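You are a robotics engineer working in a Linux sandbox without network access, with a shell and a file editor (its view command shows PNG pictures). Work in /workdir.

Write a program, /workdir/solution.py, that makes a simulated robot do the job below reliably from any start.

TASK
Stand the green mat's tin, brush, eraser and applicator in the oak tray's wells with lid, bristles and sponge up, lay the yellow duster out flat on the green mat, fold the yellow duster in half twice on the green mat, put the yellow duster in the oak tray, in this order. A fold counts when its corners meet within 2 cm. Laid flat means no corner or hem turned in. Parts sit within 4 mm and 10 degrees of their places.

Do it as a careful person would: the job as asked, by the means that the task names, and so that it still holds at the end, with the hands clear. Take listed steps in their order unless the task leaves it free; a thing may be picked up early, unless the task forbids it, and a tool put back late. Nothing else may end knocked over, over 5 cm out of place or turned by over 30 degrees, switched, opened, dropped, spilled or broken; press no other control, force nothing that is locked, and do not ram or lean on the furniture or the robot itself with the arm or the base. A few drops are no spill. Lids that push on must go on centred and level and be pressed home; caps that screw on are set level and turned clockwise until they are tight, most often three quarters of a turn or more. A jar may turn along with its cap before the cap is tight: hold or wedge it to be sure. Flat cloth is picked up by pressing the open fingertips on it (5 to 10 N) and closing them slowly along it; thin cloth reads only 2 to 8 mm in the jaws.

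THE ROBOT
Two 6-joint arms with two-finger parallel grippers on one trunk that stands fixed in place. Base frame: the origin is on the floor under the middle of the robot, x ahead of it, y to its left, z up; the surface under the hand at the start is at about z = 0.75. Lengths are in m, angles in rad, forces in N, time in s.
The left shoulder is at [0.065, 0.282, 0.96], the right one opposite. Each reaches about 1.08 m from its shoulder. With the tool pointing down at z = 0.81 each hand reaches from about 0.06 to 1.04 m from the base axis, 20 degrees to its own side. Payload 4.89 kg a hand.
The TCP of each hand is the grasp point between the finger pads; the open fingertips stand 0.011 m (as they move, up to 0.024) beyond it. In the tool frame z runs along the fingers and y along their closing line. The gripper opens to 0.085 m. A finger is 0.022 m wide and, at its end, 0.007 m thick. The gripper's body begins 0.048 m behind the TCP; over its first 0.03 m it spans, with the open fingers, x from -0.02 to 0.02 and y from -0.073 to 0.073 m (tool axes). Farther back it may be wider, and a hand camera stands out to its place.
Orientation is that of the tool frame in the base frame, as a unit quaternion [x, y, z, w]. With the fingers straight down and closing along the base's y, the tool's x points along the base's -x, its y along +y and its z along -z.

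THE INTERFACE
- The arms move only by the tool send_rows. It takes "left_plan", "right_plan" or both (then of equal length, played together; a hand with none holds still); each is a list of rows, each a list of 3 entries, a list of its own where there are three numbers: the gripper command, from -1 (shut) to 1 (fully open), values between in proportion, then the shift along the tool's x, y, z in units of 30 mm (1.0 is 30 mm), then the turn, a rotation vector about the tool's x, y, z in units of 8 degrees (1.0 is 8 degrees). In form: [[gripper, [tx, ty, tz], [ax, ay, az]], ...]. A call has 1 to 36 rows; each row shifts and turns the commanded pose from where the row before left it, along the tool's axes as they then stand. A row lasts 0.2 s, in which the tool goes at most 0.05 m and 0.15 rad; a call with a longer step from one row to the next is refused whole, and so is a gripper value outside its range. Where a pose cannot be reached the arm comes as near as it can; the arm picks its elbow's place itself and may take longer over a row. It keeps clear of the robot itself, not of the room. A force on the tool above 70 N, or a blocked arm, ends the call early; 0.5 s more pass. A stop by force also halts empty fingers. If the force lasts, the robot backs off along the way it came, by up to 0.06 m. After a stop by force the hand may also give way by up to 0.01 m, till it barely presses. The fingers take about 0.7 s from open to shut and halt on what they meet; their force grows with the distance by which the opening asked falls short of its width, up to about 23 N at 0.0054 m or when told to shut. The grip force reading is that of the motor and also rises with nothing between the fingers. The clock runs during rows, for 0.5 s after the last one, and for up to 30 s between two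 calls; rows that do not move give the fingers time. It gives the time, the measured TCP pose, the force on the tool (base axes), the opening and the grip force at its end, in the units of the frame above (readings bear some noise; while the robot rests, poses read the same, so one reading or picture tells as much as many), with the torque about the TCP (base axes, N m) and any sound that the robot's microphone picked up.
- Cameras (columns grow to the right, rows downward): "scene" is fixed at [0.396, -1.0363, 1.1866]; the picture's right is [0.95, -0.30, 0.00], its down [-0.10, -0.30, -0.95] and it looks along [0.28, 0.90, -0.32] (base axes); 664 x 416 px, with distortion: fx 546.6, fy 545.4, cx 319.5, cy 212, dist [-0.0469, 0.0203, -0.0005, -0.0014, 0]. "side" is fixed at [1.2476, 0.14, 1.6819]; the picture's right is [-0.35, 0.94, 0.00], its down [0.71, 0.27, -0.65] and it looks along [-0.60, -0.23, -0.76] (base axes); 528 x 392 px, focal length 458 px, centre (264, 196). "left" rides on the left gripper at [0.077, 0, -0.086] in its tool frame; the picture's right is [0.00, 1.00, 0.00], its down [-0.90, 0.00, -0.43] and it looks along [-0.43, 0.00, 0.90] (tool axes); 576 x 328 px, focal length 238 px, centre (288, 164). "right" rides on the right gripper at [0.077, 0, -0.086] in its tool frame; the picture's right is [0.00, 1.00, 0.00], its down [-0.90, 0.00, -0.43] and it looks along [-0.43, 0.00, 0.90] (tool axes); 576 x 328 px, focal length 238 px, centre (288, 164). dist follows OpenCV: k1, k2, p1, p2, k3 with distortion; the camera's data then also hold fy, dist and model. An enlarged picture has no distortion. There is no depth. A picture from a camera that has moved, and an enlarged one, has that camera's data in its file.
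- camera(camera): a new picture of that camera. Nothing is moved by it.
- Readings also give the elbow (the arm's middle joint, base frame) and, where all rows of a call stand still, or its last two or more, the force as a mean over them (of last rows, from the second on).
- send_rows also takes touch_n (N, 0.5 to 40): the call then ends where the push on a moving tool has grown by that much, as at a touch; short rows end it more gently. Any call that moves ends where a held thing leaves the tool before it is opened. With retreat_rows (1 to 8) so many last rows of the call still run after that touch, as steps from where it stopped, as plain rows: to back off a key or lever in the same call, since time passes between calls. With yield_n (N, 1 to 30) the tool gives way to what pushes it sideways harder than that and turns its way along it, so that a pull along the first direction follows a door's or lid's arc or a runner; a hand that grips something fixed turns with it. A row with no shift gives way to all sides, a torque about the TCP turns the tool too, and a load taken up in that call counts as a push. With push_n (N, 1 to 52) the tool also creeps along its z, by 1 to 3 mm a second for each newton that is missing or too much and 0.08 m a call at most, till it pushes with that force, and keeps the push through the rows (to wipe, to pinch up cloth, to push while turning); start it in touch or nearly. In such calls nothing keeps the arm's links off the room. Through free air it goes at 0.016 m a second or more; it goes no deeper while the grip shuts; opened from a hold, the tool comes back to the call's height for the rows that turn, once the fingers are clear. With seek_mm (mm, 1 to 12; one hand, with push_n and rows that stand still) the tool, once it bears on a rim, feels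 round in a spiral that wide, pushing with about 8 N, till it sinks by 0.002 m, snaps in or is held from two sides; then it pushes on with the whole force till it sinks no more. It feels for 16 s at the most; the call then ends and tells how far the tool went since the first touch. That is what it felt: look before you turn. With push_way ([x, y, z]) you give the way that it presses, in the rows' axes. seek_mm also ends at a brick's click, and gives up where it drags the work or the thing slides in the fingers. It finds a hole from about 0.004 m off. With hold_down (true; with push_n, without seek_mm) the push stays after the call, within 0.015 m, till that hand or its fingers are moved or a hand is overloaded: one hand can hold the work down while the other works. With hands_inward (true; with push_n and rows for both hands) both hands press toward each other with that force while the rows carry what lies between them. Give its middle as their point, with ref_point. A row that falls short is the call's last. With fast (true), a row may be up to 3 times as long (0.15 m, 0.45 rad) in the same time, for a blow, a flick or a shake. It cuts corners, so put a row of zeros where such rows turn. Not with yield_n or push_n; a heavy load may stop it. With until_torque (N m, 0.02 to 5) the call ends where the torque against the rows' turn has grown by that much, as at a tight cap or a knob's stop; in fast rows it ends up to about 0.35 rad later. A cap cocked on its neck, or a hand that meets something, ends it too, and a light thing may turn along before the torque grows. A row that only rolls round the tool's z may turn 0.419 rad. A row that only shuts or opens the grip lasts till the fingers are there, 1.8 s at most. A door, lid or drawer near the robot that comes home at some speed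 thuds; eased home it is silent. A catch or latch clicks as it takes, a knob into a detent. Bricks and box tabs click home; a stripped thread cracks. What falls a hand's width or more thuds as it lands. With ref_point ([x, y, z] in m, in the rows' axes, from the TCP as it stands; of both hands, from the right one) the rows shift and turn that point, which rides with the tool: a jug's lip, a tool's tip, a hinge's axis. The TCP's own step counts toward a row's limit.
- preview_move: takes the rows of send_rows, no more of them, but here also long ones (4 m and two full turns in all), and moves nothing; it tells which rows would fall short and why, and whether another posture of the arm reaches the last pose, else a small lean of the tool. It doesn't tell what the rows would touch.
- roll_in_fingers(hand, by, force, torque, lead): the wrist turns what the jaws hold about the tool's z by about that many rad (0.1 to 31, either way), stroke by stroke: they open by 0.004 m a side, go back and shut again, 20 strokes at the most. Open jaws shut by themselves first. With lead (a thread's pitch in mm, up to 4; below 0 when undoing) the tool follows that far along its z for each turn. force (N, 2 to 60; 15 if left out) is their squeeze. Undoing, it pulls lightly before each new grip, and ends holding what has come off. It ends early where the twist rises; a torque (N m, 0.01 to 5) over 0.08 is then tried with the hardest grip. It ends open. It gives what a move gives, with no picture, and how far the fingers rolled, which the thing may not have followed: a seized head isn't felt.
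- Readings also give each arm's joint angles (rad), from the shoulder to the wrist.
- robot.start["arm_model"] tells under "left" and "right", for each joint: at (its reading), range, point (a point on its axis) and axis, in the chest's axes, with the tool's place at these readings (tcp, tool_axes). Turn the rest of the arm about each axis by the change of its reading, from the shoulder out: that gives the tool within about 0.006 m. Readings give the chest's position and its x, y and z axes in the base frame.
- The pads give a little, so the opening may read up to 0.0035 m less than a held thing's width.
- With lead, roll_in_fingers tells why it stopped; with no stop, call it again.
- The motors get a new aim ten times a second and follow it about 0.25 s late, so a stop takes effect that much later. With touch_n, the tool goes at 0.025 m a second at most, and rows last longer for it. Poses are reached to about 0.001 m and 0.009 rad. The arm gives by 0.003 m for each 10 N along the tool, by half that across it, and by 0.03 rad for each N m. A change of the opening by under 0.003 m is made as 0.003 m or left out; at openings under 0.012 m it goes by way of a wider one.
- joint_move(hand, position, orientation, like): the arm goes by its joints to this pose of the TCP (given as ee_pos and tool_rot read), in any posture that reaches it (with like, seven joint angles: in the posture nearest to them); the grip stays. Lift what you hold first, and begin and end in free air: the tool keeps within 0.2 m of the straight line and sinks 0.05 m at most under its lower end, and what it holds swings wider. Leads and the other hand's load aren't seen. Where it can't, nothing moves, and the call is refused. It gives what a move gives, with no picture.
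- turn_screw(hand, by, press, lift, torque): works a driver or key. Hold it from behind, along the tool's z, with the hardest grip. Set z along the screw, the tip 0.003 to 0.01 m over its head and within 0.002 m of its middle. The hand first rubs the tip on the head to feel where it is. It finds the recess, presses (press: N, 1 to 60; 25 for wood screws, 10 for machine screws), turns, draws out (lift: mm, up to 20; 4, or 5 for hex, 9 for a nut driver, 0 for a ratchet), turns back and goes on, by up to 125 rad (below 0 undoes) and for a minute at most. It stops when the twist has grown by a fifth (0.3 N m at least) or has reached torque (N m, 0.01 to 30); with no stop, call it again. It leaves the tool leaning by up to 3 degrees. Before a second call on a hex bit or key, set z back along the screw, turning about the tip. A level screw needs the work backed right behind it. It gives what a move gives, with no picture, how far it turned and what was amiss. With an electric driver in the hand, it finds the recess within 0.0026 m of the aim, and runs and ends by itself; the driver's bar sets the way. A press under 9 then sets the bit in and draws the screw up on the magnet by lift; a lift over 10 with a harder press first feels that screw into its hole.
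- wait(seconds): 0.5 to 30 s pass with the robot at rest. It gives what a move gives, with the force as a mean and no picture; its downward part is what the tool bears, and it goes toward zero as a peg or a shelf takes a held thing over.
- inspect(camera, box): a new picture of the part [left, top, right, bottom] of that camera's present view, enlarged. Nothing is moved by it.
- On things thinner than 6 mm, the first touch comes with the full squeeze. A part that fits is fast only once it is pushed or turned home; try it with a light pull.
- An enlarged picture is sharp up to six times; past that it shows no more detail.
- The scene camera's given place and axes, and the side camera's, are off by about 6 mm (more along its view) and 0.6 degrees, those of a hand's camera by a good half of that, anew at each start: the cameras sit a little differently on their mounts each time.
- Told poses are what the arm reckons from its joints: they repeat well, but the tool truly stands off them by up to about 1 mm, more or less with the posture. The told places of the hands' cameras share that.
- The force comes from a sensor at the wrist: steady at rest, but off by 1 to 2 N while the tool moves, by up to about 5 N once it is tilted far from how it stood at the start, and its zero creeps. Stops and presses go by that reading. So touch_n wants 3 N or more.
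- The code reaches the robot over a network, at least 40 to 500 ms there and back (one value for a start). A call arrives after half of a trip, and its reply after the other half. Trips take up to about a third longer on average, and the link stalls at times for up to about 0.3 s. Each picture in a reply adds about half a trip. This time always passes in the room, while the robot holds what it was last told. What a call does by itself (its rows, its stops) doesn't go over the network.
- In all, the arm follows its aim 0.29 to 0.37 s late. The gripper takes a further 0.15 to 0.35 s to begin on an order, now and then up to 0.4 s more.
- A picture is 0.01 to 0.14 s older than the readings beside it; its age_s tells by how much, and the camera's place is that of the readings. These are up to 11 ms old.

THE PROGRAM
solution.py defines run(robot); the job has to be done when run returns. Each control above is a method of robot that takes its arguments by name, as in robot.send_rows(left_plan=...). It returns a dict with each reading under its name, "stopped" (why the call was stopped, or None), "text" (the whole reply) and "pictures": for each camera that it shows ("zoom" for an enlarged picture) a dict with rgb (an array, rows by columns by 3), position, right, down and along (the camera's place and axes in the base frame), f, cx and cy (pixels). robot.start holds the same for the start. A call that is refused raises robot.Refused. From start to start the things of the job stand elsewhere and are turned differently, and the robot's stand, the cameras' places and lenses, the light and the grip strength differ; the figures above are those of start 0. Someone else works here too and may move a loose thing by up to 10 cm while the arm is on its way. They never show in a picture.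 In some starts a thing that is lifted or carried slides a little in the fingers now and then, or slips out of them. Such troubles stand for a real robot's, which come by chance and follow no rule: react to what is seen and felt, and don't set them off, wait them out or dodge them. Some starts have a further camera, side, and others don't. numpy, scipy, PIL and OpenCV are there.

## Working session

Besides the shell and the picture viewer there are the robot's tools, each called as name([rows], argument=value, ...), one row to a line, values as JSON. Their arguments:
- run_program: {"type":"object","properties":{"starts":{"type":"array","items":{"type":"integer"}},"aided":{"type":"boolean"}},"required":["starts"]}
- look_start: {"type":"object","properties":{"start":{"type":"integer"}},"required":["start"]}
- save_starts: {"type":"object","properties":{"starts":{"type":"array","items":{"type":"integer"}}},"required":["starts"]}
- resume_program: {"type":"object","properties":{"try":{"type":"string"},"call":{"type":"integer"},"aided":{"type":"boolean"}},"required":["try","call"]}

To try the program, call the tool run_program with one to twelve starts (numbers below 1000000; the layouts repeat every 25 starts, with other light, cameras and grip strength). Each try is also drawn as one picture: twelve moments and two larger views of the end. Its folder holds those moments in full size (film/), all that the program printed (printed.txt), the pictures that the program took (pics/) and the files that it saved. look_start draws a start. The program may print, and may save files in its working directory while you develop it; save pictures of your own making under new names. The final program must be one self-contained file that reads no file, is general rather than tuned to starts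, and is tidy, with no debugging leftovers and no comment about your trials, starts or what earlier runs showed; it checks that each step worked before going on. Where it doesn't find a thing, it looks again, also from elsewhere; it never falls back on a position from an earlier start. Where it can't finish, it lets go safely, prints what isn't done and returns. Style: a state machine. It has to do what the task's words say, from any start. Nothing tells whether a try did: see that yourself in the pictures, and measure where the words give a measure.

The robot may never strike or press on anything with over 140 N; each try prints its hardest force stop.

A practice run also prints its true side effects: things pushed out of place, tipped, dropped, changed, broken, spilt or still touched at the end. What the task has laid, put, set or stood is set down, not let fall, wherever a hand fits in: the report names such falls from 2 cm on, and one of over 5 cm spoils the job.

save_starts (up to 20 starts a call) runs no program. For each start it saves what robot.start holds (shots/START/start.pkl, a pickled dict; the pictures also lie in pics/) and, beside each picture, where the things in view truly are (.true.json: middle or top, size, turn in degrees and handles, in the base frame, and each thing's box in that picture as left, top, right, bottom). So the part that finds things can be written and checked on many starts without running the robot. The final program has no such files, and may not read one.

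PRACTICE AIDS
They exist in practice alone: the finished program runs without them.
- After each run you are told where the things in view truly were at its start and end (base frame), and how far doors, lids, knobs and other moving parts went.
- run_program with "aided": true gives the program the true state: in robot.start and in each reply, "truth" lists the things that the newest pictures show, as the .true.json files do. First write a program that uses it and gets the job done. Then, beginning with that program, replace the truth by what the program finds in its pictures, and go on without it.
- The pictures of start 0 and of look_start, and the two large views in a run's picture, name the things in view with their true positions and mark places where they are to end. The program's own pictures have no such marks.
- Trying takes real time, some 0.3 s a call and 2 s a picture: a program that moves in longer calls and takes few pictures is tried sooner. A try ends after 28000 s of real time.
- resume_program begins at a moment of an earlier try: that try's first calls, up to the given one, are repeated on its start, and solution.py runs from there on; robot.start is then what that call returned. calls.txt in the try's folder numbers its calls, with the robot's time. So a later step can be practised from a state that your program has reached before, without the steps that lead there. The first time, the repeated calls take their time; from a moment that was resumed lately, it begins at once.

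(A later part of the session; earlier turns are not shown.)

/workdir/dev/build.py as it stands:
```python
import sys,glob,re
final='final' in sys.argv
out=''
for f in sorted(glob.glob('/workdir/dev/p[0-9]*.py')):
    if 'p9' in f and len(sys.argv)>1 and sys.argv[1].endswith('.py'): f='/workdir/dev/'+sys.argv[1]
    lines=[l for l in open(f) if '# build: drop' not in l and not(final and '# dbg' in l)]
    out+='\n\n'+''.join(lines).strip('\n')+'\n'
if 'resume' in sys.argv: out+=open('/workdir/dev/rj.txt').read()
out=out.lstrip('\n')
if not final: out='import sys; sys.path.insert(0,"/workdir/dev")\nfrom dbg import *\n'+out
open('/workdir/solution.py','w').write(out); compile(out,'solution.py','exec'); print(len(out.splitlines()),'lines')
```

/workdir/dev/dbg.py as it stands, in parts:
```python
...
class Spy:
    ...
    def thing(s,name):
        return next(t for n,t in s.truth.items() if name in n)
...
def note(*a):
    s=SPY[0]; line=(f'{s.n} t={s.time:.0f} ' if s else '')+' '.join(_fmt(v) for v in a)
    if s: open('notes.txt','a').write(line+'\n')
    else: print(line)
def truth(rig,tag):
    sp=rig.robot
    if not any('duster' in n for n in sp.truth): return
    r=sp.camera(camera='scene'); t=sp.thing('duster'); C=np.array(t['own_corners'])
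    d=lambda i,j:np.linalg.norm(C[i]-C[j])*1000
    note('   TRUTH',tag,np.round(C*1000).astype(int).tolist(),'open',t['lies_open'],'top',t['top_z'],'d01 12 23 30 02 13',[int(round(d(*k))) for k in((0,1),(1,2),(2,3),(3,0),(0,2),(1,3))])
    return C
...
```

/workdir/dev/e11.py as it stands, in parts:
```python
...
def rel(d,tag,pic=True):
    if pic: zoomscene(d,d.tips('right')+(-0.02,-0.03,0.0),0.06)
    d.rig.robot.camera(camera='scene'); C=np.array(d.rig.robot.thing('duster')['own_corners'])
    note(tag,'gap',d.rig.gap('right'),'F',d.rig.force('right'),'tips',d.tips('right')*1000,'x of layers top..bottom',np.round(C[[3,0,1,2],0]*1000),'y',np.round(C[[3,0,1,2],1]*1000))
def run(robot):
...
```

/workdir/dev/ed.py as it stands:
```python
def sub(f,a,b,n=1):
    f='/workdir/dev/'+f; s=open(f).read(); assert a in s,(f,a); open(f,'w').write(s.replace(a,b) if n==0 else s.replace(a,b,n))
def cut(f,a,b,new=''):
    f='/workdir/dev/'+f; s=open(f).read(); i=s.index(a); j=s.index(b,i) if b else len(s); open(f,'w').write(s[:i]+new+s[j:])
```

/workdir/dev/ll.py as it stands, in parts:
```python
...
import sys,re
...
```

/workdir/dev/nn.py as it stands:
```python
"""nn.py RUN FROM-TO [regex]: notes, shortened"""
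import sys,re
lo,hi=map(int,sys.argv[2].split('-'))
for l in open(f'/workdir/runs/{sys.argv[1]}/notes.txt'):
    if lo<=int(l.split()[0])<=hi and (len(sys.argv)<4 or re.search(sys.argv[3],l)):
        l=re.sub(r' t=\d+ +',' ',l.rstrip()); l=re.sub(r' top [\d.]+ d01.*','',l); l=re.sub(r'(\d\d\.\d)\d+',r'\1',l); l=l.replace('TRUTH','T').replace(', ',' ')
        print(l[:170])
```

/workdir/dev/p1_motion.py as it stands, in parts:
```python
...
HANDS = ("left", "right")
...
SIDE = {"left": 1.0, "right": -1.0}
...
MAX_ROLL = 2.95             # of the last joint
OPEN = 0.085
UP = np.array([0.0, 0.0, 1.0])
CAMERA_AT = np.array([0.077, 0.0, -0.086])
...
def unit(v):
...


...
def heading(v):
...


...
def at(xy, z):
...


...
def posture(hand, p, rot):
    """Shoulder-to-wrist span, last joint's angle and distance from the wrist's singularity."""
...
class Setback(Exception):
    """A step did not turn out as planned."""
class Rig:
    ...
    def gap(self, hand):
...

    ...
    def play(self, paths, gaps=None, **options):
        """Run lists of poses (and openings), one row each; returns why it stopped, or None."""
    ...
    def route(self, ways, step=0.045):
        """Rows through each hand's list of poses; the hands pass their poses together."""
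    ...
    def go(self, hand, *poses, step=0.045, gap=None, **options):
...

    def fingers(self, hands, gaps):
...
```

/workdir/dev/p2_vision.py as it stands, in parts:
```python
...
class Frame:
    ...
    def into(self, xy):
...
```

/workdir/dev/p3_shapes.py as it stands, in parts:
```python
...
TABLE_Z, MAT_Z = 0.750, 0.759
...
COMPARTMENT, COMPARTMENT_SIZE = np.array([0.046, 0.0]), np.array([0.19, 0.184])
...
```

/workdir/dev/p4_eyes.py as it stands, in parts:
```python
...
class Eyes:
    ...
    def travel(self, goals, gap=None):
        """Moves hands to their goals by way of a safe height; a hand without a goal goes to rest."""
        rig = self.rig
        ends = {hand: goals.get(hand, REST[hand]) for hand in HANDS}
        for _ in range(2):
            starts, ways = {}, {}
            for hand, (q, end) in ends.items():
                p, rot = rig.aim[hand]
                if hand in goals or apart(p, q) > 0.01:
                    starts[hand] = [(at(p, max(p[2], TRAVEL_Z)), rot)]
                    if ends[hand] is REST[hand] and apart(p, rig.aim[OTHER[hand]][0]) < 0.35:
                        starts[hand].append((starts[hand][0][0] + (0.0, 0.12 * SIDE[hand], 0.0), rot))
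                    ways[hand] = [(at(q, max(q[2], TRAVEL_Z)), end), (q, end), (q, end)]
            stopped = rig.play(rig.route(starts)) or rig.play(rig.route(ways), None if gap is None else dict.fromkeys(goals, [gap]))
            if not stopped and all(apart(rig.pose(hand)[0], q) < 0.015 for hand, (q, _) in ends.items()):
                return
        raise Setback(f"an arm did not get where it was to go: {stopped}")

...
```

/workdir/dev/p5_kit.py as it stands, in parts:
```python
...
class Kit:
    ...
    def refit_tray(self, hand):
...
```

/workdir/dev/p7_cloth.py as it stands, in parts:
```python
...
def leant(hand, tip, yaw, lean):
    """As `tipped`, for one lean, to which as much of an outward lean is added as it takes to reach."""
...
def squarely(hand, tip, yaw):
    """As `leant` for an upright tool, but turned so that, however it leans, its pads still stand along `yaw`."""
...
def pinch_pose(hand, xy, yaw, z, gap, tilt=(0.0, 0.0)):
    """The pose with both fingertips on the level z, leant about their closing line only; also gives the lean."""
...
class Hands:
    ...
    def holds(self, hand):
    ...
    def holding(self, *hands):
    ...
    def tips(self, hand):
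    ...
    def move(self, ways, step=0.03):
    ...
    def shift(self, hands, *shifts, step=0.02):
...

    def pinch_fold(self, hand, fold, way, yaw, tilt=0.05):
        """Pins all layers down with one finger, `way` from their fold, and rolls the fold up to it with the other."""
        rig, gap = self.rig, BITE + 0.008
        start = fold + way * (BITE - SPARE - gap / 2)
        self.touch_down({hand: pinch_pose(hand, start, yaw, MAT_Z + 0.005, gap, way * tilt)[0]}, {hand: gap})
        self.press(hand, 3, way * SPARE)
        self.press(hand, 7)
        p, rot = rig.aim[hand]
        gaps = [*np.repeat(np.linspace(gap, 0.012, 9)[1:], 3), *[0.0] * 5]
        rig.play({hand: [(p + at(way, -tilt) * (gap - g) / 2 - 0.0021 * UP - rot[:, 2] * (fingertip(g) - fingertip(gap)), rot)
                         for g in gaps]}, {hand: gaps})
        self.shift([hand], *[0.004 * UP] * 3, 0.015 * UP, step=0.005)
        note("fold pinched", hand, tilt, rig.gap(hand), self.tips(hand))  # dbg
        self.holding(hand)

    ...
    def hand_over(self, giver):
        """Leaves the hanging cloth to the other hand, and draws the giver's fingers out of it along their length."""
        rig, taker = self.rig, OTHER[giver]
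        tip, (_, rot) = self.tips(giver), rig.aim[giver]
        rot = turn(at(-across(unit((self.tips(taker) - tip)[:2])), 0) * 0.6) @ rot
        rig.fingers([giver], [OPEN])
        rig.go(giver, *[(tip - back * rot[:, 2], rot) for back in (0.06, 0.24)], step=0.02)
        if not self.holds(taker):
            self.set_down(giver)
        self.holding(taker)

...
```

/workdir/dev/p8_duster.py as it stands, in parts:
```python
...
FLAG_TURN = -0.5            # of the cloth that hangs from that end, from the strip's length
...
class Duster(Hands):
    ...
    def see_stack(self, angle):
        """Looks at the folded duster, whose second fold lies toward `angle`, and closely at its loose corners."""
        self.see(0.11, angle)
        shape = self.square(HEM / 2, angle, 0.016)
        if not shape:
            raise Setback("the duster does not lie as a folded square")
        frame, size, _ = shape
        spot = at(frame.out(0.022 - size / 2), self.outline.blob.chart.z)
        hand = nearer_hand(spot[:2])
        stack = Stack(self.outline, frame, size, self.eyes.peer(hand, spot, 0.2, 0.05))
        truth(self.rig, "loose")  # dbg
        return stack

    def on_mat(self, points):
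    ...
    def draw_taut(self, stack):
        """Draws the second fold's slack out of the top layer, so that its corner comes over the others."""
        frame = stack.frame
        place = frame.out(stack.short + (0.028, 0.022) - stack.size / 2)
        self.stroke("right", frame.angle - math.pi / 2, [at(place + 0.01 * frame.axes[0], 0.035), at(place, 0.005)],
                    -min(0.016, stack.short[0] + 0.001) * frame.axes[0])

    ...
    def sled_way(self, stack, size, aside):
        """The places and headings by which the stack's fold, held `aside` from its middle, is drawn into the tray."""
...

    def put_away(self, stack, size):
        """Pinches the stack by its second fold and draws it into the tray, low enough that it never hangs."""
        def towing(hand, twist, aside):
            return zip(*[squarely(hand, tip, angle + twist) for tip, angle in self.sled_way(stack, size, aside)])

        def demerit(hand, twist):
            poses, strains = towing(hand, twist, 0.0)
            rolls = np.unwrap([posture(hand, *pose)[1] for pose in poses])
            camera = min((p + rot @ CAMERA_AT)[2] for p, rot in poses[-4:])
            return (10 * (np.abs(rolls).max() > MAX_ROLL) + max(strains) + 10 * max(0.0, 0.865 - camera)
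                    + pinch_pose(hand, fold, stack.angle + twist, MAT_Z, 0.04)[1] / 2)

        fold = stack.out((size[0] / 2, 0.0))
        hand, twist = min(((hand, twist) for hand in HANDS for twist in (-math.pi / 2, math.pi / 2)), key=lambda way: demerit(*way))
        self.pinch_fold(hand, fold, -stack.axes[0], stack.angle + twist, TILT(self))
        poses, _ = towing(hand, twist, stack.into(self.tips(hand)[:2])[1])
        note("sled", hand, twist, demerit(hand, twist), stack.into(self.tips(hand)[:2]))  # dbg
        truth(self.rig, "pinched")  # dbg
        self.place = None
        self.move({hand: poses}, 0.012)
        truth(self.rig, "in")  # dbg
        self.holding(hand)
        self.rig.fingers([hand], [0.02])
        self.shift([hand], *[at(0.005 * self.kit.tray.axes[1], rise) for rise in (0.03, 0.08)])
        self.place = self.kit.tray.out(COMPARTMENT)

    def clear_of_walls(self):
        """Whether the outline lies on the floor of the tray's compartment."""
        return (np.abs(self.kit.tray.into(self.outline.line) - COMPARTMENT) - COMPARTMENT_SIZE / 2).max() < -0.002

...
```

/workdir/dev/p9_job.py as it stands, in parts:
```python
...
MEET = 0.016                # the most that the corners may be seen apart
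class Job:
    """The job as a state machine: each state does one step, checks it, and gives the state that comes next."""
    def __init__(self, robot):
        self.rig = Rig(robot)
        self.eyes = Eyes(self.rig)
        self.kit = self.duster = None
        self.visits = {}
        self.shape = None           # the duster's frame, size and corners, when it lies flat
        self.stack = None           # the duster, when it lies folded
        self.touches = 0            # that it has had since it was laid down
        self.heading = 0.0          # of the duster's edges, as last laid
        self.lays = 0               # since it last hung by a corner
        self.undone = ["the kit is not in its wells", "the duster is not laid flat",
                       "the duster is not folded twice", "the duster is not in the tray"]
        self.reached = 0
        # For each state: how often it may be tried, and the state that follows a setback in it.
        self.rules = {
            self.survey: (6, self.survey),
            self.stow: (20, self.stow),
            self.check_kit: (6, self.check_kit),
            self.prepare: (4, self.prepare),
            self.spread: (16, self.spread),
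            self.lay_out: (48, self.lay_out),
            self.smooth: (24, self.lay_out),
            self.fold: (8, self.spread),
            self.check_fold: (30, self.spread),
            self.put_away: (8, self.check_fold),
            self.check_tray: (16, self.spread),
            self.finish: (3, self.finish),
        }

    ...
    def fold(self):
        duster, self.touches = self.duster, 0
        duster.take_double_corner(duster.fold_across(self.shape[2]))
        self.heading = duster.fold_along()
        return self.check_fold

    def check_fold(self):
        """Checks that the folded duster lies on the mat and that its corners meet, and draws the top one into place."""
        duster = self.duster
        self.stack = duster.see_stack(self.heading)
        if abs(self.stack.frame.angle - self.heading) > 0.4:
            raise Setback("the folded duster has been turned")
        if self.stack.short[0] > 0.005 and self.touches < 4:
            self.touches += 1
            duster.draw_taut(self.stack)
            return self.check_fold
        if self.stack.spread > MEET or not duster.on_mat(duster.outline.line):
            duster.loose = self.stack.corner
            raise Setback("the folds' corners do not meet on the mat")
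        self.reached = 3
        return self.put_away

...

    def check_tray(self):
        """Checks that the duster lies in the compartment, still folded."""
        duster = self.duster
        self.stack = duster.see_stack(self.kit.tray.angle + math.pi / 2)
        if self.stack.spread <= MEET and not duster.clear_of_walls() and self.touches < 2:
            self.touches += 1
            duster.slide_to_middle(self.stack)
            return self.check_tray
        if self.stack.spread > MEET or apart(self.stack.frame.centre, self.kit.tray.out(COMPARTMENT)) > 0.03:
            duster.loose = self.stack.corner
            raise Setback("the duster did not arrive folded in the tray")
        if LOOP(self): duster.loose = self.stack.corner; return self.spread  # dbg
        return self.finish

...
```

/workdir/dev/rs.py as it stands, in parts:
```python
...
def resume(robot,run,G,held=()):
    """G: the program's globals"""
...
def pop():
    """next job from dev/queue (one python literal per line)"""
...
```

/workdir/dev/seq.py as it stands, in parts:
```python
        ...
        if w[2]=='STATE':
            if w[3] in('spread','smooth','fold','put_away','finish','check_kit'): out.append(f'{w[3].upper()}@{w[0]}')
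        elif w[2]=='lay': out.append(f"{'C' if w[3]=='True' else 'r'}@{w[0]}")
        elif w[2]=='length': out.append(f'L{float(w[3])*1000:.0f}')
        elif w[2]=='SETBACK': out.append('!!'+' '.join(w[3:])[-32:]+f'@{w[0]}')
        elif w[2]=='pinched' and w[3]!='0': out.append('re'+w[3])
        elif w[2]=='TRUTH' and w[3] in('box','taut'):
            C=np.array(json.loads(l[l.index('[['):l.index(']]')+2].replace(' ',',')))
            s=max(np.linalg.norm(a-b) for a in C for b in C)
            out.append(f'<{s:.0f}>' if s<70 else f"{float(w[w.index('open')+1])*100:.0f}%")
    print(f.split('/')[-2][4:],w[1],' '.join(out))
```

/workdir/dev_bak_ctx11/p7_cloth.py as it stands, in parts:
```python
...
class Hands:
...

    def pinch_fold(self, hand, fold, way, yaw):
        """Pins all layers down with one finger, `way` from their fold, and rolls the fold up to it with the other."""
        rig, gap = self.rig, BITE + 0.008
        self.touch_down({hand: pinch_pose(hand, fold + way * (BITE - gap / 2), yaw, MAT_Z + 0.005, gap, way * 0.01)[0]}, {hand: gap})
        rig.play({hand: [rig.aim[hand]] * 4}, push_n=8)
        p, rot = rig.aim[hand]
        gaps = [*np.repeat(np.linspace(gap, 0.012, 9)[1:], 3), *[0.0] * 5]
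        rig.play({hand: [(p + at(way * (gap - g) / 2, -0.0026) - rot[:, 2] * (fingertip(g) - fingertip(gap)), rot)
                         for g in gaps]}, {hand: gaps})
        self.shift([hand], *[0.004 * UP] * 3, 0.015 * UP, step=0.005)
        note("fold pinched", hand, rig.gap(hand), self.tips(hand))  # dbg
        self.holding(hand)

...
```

```bash
cd /workdir/dev
cat > /tmp/ed4.py <<'EOF'
from ed import *
cut('p7_cloth.py','''        tip, (_, rot) = self.tips(giver), rig.aim[giver]''','''        if not self.holds(taker):''','''        away, yaw = np.array([-0.14, 0.26 * SIDE[giver]]), heading(-rig.aim[giver][1][:, 0])
        rig.fingers([giver], [OPEN])
        rig.go(giver, leant(giver, self.tips(taker) + at(away, 0.24), yaw, -0.6 * unit(away))[0], step=0.02)
''')
sub('p4_eyes.py','''            stopped = rig.play(rig.route(starts)) or rig.play(''','''            rig.play(rig.route(starts))
            stopped = rig.reply["stopped"] or rig.play(''')
EOF
./py /tmp/ed4.py; grep -h -E "^[0-9]+ t=[0-9]+ (0\.0|down|stroked|closed|lifted|dragged|pulled|free)" ../runs/06[6-9]_start20/notes.txt | sed -E 's/t=[0-9]+ //; s/F \[[^]]*\] //; s/x of layers top..bottom//; s/tips//' | cut -c1-120
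cat > e20.py <<'EOF'
from rs import resume,pop
def lay(d,tag,f,order):
    d.rig.robot.camera(camera='scene'); C=np.array(d.rig.robot.thing('duster')['own_corners'])[order]
    L=f.into(C[:,:2])*1000; L-=L[3]
    note(tag,'gap',d.rig.gap('right'),'short top..l2 (rel bottom)',np.round(L[:3,0]),'aside',np.round(L[:3,1]),'z',np.round(C[:,2]*1000-759),'bottom',np.round(C[3,:2]*1000))
def run(robot):
    global BITE,SPARE
    jobs=pop()
    d=resume(robot,'038_start20',globals()); d.place=np.array([.70,-.367]); order=[3,0,1,2]; angle=0.0
    for BITE,SPARE,tilt,aside,taut in jobs:
        note('TRY',BITE,SPARE,tilt,aside,taut)
        st=d.see_stack(angle)
        for _ in range(taut):
            if st.short[0]>0.005: d.draw_taut(st); st=d.see_stack(angle)
        f=st.frame; angle=f.angle; lay(d,'before',f,order)
        d.pinch_fold('right',f.out((st.size[0]/2,-aside)),-f.axes[0],f.angle-math.pi/2,tilt); lay(d,'pinched',f,order)
        d.shift(['right'],at(0.045*f.axes[0],0.004),step=0.012); lay(d,'dragged',f,order)
        d.shift(['right'],-0.006*UP); d.rig.fingers(['right'],[0.02]); d.shift(['right'],*[at(0.005*f.axes[0],r) for r in (0.03,0.08)]); lay(d,'released',f,order)
        d.place=d.place+0.03*f.axes[0]
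    d.see_stack(angle)
EOF
sed -i 's/raise Setback("the duster does not lie as a folded square")/raise Setback("the duster does not lie as a folded square")/' p8_duster.py
echo "[(0.038,0.018,0.01,0,2),(0.038,0.018,0.01,0,3),(0.038,0.018,0.01,0,3)]" > queue; python3 build.py e20.py
```

```text
0 0.034 0 0 10 0
6 down gap 0.0431  [764.5 -365.8 758.4]  [639.0 630.0 635.0 634.0] y [-438.0 -437.0 -442.0 -441.0]
9 closed gap 0.0029  [747.2 -366.4 760.9]  [639.0 628.0 633.0 634.0] y [-438.0 -438.0 -443.0 -441.0]
12 lifted gap 0.0024  [742.5 -366.2 767.8]  [633.0 623.0 627.0 632.0] y [-437.0 -437.0 -442.0 -442.0]
15 dragged gap 0.0024  [813.2 -364.3 768.5]  [702.0 684.0 685.0 687.0] y [-433.0 -435.0 -442.0 -443.0]
0 0.038 0 0.06 6 0
6 down gap 0.0464  [762.2 -365.5 757.3]  [639.0 630.0 635.0 634.0] y [-438.0 -437.0 -442.0 -441.0]
9 closed gap 0.0103  [742.1 -366.2 760.5]  [636.0 624.0 628.0 632.0] y [-437.0 -437.0 -442.0 -442.0]
12 lifted gap 0.0033  [738.6 -366.0 770.3]  [636.0 621.0 625.0 631.0] y [-436.0 -436.0 -441.0 -442.0]
15 dragged gap 0.0033  [808.6 -365.1 770.1]  [704.0 687.0 689.0 692.0] y [-432.0 -434.0 -441.0 -442.0]
0 0.034 0 0.01 8 0
6 pulled gap 0  [650.8 -420.0 761.8]  [630.0 628.0 634.0 634.0] y [-438.0 -437.0 -442.0 -441.0]
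8 pulled gap 0  [642.7 -420.3 761.6]  [622.0 620.0 634.0 634.0] y [-437.0 -437.0 -442.0 -441.0]
11 free gap 0  [642.2 -420.1 790.9]  [624.0 621.0 635.0 634.0] y [-437.0 -437.0 -442.0 -441.0]
17 down gap 0.0429  [763.7 -366.1 758.7]  [624.0 621.0 635.0 634.0] y [-437.0 -437.0 -442.0 -441.0]
20 closed gap 0.0068  [745.6 -366.8 761.0]  [625.0 619.0 634.0 633.0] y [-438.0 -439.0 -443.0 -442.0]
23 lifted gap 0.0033  [742.0 -366.1 769.6]  [622.0 617.0 632.0 633.0] y [-438.0 -439.0 -443.0 -442.0]
26 dragged gap 0.0033  [812.4 -364.9 770.1]  [689.0 682.0 687.0 687.0] y [-436.0 -436.0 -441.0 -440.0]
0 0.042 0.02 0.01 8 0
6 down gap 0.0504  [780.4 -365.0 757.9]  [639.0 630.0 635.0 634.0] y [-438.0 -437.0 -442.0 -441.0]
9 stroked gap 0.0504  [760.7 -365.7 757.5]  [632.0 624.0 634.0 634.0] y [-439.0 -439.0 -442.0 -441.0]
13 closed gap 0.0035  [737.1 -365.1 761.0]  [626.0 619.0 631.0 633.0] y [-440.0 -440.0 -442.0 -442.0]
16 lifted gap 0.0033  [735.5 -366.8 769.5]  [622.0 615.0 627.0 633.0] y [-439.0 -439.0 -442.0 -442.0]
19 dragged gap 0.0033  [805.2 -364.7 769.3]  [683.0 675.0 678.0 681.0] y [-437.0 -437.0 -442.0 -442.0]
1692 lines
```

resume_program(try="055_start20", call=182, aided=true)

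```text
start 20: the program ran to its end; ended at 510 s after 97 calls; force stops 0; side effects: none; picture: runs/081_start20/film.png
truly, at the start (base frame, m): red dubbin tin middle [0.654, 0.109, 0.773], turned -142.0 degrees; goat-hair buffing brush middle [0.611, -0.043, 0.779], turned -93.0 degrees; sponge-tipped applicator middle [0.642, -0.142, 0.794], turned -90.0 degrees; suede eraser middle [0.589, -0.167, 0.781], turned -71.0 degrees; yellow duster middle [0.697, 0.272, 0.767], its own corners [[0.594, 0.292, 0.767], [0.609, 0.218, 0.76], [0.791, 0.275, 0.751], [0.755, 0.376, 0.759]], 28% lying open; green mat top [0.8, -0.36, 0.759], turned 180.0 degrees; oak tray top [0.908, -0.025, 0.765], turned 180.0 degrees; green mat middle [0.8, -0.24, 0.754], turned -90.0 degrees; steel applicator holder middle [0.642, -0.142, 0.766], turned -90.0 degrees; canvas white lid middle [0.9, 0.26, 0.764], turned -105.0 degrees; canvas white tin middle [0.9, 0.26, 0.758], turned -105.0 degrees; oak valet tray middle [0.862, -0.025, 0.774], turned -90.0 degrees; black polish dauber middle [0.912, 0.38, 0.764], turned 10.0 degrees; black polish lid middle [0.91, 0.16, 0.764], turned -80.0 degrees; black polish tin middle [0.91, 0.16, 0.758], turned -80.0 degrees; white-bristled dauber middle [0.913, 0.44, 0.764], turned 5.0 degrees
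truly, at the end (base frame, m): red dubbin tin middle [0.654, 0.109, 0.773], turned -142.0 degrees; goat-hair buffing brush middle [0.611, -0.043, 0.779], turned -93.0 degrees; sponge-tipped applicator middle [0.642, -0.142, 0.794], turned -90.0 degrees; suede eraser middle [0.584, -0.152, 0.781], turned -81.0 degrees; yellow duster middle [0.778, -0.369, 0.764], its own corners [[0.722, -0.452, 0.761], [0.737, -0.452, 0.76], [0.738, -0.45, 0.759], [0.724, -0.45, 0.766]], 25% lying open; green mat top [0.8, -0.36, 0.759], turned 180.0 degrees; oak tray top [0.908, -0.025, 0.765], turned 180.0 degrees; green mat middle [0.8, -0.24, 0.754], turned -90.0 degrees; black-bristled shoe brush middle [0.881, -0.681, 0.768], turned -108.0 degrees; beige rag middle [0.742, -0.719, 0.767], its own corners [[0.753, -0.725, 0.753], [0.825, -0.766, 0.753], [0.674, -0.822, 0.757], [0.67, -0.679, 0.753]], 38% lying open; steel applicator holder middle [0.642, -0.142, 0.766], turned -90.0 degrees; left black boot middle [1.076, -0.697, 0.835], turned 1.0 degrees; oak valet tray middle [0.862, -0.025, 0.774], turned -90.0 degrees; brass wire brush middle [0.872, -0.851, 0.76], turned -83.0 degrees; black detail brush middle [0.895, -0.874, 0.76], turned -85.0 degrees
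```

```bash
cd /workdir/dev; ./py nn.py 081_start20 0-300 'TRY|short top| loose \[[0-9]'
```

```text
0 TRY 0.038 0.018 0.01 0 2
7 loose [8.75 4.2] 5.985 [151.4 148.4] 9.706
21 loose [2.675 4.8] 6.058 [151.9 149.7] 9.086
23 before gap 0.0851 short top..l2 (rel bottom) [-4 -9 1] aside [5 4 -1] z [8 3 1 1] bottom [634.0 -441.0]
33 pinched gap 0.0035 short top..l2 (rel bottom) [-15 -17 -3] aside [6 3 0] z [4 1 1 0] bottom [633.0 -442.0]
35 dragged gap 0.0035 short top..l2 (rel bottom) [-9 -13 -0] aside [5 3 -1] z [7 2 1 0] bottom [666.0 -444.0]
39 released gap 0.0196 short top..l2 (rel bottom) [-9 -12 1] aside [5 3 -1] z [7 2 1 0] bottom [666.0 -444.0]
39 TRY 0.038 0.018 0.01 0 3
46 loose [0 6.325] 5.744 [149.1 147.9] 8.616
48 before gap 0.0851 short top..l2 (rel bottom) [-9 -12 1] aside [5 4 -1] z [7 2 1 0] bottom [666.0 -444.0]
58 pinched gap 0.0048 short top..l2 (rel bottom) [-12 -13 1] aside [5 3 -1] z [6 1 1 0] bottom [665.0 -444.0]
60 dragged gap 0.0048 short top..l2 (rel bottom) [-11 -13 1] aside [5 2 -1] z [7 1 1 0] bottom [693.0 -444.0]
64 released gap 0.02 short top..l2 (rel bottom) [-11 -13 1] aside [5 2 -1] z [7 2 1 0] bottom [693.0 -444.0]
64 TRY 0.038 0.018 0.01 0 3
71 loose [0 5.125] 5.351 [148.6 148.1] 8.027
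73 before gap 0.0851 short top..l2 (rel bottom) [-11 -13 1] aside [5 2 -1] z [7 2 1 0] bottom [693.0 -444.0]
83 pinched gap 0.0024 short top..l2 (rel bottom) [-13 -16 -1] aside [4 3 -2] z [7 2 1 0] bottom [693.0 -444.0]
85 dragged gap 0.0024 short top..l2 (rel bottom) [-13 -15 -1] aside [2 -0 -2] z [7 2 1 0] bottom [738.0 -450.0]
89 released gap 0.0196 short top..l2 (rel bottom) [-14 -16 -1] aside [1 -0 -2] z [7 2 1 0] bottom [738.0 -450.0]
96 loose [0 5.75] 5.191 [147.2 148.1] 7.786
```

```bash
cd /workdir/dev
cat > /tmp/ed5.py <<'EOF'
from ed import *
sub('p7_cloth.py','def pinch_fold(self, hand, fold, way, yaw, tilt=0.05):','def pinch_fold(self, hand, fold, way, yaw):')
sub('p7_cloth.py','rig, gap = self.rig, BITE + 0.008\n        start','rig, gap, tilt = self.rig, BITE + 0.008, 0.01\n        start')
sub('p7_cloth.py','note("fold pinched", hand, tilt,','note("fold pinched", hand,')
cut('p8_duster.py','''    def put_away(self, stack, size):''','''    def clear_of_walls(self)''','''    def towing(self, stack, hand, twist, aside):
        """A hand's poses, and their strains, as it draws the stack into the tray."""
        return zip(*[squarely(hand, tip, angle + twist) for tip, angle in self.sled_way(stack.frame, stack.size, aside)])

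    def take_stack(self, stack):
        """Pinches the stack by its second fold with the hand that can best draw it into the tray; gives that and its twist."""
        def demerit(hand, twist):
            poses, strains = self.towing(stack, hand, twist, 0.0)
            rolls = np.unwrap([posture(hand, *pose)[1] for pose in poses])
            camera = min((p + rot @ CAMERA_AT)[2] for p, rot in poses[-4:])
            return (10 * (np.abs(rolls).max() > MAX_ROLL) + max(strains) + 10 * max(0.0, 0.865 - camera)
                    + pinch_pose(hand, fold, frame.angle + twist, MAT_Z, 0.04)[1] / 2)

        frame, fold = stack.frame, stack.frame.out((stack.size[0] / 2, 0.0))
        hand, twist = min(((hand, twist) for hand in HANDS for twist in (-math.pi / 2, math.pi / 2)), key=lambda way: demerit(*way))
        self.pinch_fold(hand, fold, -frame.axes[0], frame.angle + twist)
        note("sled", hand, twist, demerit(hand, twist), frame.into(self.tips(hand)[:2])); truth(self.rig, "pinched")  # dbg
        return hand, twist

    def leave_fold(self, hand, way):
        self.rig.fingers([hand], [0.02])
        self.shift([hand], *[at(0.005 * way, rise) for rise in (0.03, 0.08)])

    def tug(self, stack):
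        """Draws the stack a short way over the mat, which shows whether a pinch takes its layers evenly."""
        (hand, _), way = self.take_stack(stack), stack.frame.axes[0]
        self.shift([hand], at(0.04 * way, 0.004), at(0.04 * way, -0.002), step=0.012)
        self.leave_fold(hand, way)
        self.place = stack.frame.out((0.03, 0.0))

    def put_away(self, stack):
        """Draws the stack by its second fold into the tray, low enough that it never hangs."""
        hand, twist = self.take_stack(stack)
        poses, _ = self.towing(stack, hand, twist, stack.frame.into(self.tips(hand)[:2])[1])
        self.place = None
        self.move({hand: poses}, 0.012)
        truth(self.rig, "in")  # dbg
        self.holding(hand)
        self.leave_fold(hand, self.kit.tray.axes[1])
        self.place = self.kit.tray.out(COMPARTMENT)

''')
sub('p8_duster.py','''-min(0.016, stack.short[0] + 0.001) * frame.axes[0])''','''-min(0.02, stack.short[0] - 0.002) * frame.axes[0])''')
cut('p9_job.py','''        if self.stack.short[0] > 0.005 and self.touches < 4:''','''    def check_tray(self):''','''        if self.stack.short[0] > 0.010 and self.touches < 4:
            self.touches, self.even = self.touches + 1, False
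            duster.draw_taut(self.stack)
            return self.check_fold
        if self.stack.spread > MEET or not duster.on_mat(duster.outline.line):
            duster.loose = self.stack.corner
            raise Setback("the folds' corners do not meet on the mat")
        self.reached = 3
        return self.put_away if self.even or self.tugs >= 3 else self.tug

    def tug(self):
        """Tries the pinch on the mat, where a layer that it pulls out of place can still be set right."""
        self.tugs, self.touches = self.tugs + 1, 0
        self.duster.tug(self.stack)
        self.even = True
        return self.check_fold

    def put_away(self):
        self.touches = 0
        self.kit.refit_tray("left")
        self.duster.put_away(self.stack)
        return self.check_tray

''')
sub('p9_job.py','''        duster, self.touches = self.duster, 0
        duster.take_double''','''        duster, self.touches, self.tugs, self.even = self.duster, 0, 0, False
        duster.take_double''')
sub('p9_job.py','''        self.touches = 0            # that it has had since it was laid down
''','''        self.touches = 0            # that it has had since it was laid down
        self.tugs = 0               # that it has had since it was folded
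        self.even = False           # whether the last of these left its layers in place
''')
sub('p9_job.py','''            self.check_fold: (30, self.spread),
''','''            self.check_fold: (60, self.spread),
            self.tug: (24, self.check_fold),
''')
sub('seq.py',"'put_away','finish'","'put_away','tug','finish'")
sub('seq.py',"in('box','taut')","in('box','loose')")
sub('seq.py',"out.append(f'<{s:.0f}>' if s<70 else","if s<70 and w[3]=='box': continue\n            out.append(f'<{s:.0f}|{est}>' if s<70 else")
sub('seq.py',"        elif w[2]=='length'","        elif w[2]=='loose': est=round(float(w[-1]))\n        elif w[2]=='WHOLE': out.append('**DONE**')\n        elif w[2]=='length'")
sub('seq.py',"    out=[]","    out=[]; est=0")
EOF
./py /tmp/ed5.py; sed -i 's/^CAP=.*/CAP=1250/' dbg.py; python3 build.py
```

```text
1880 lines
```

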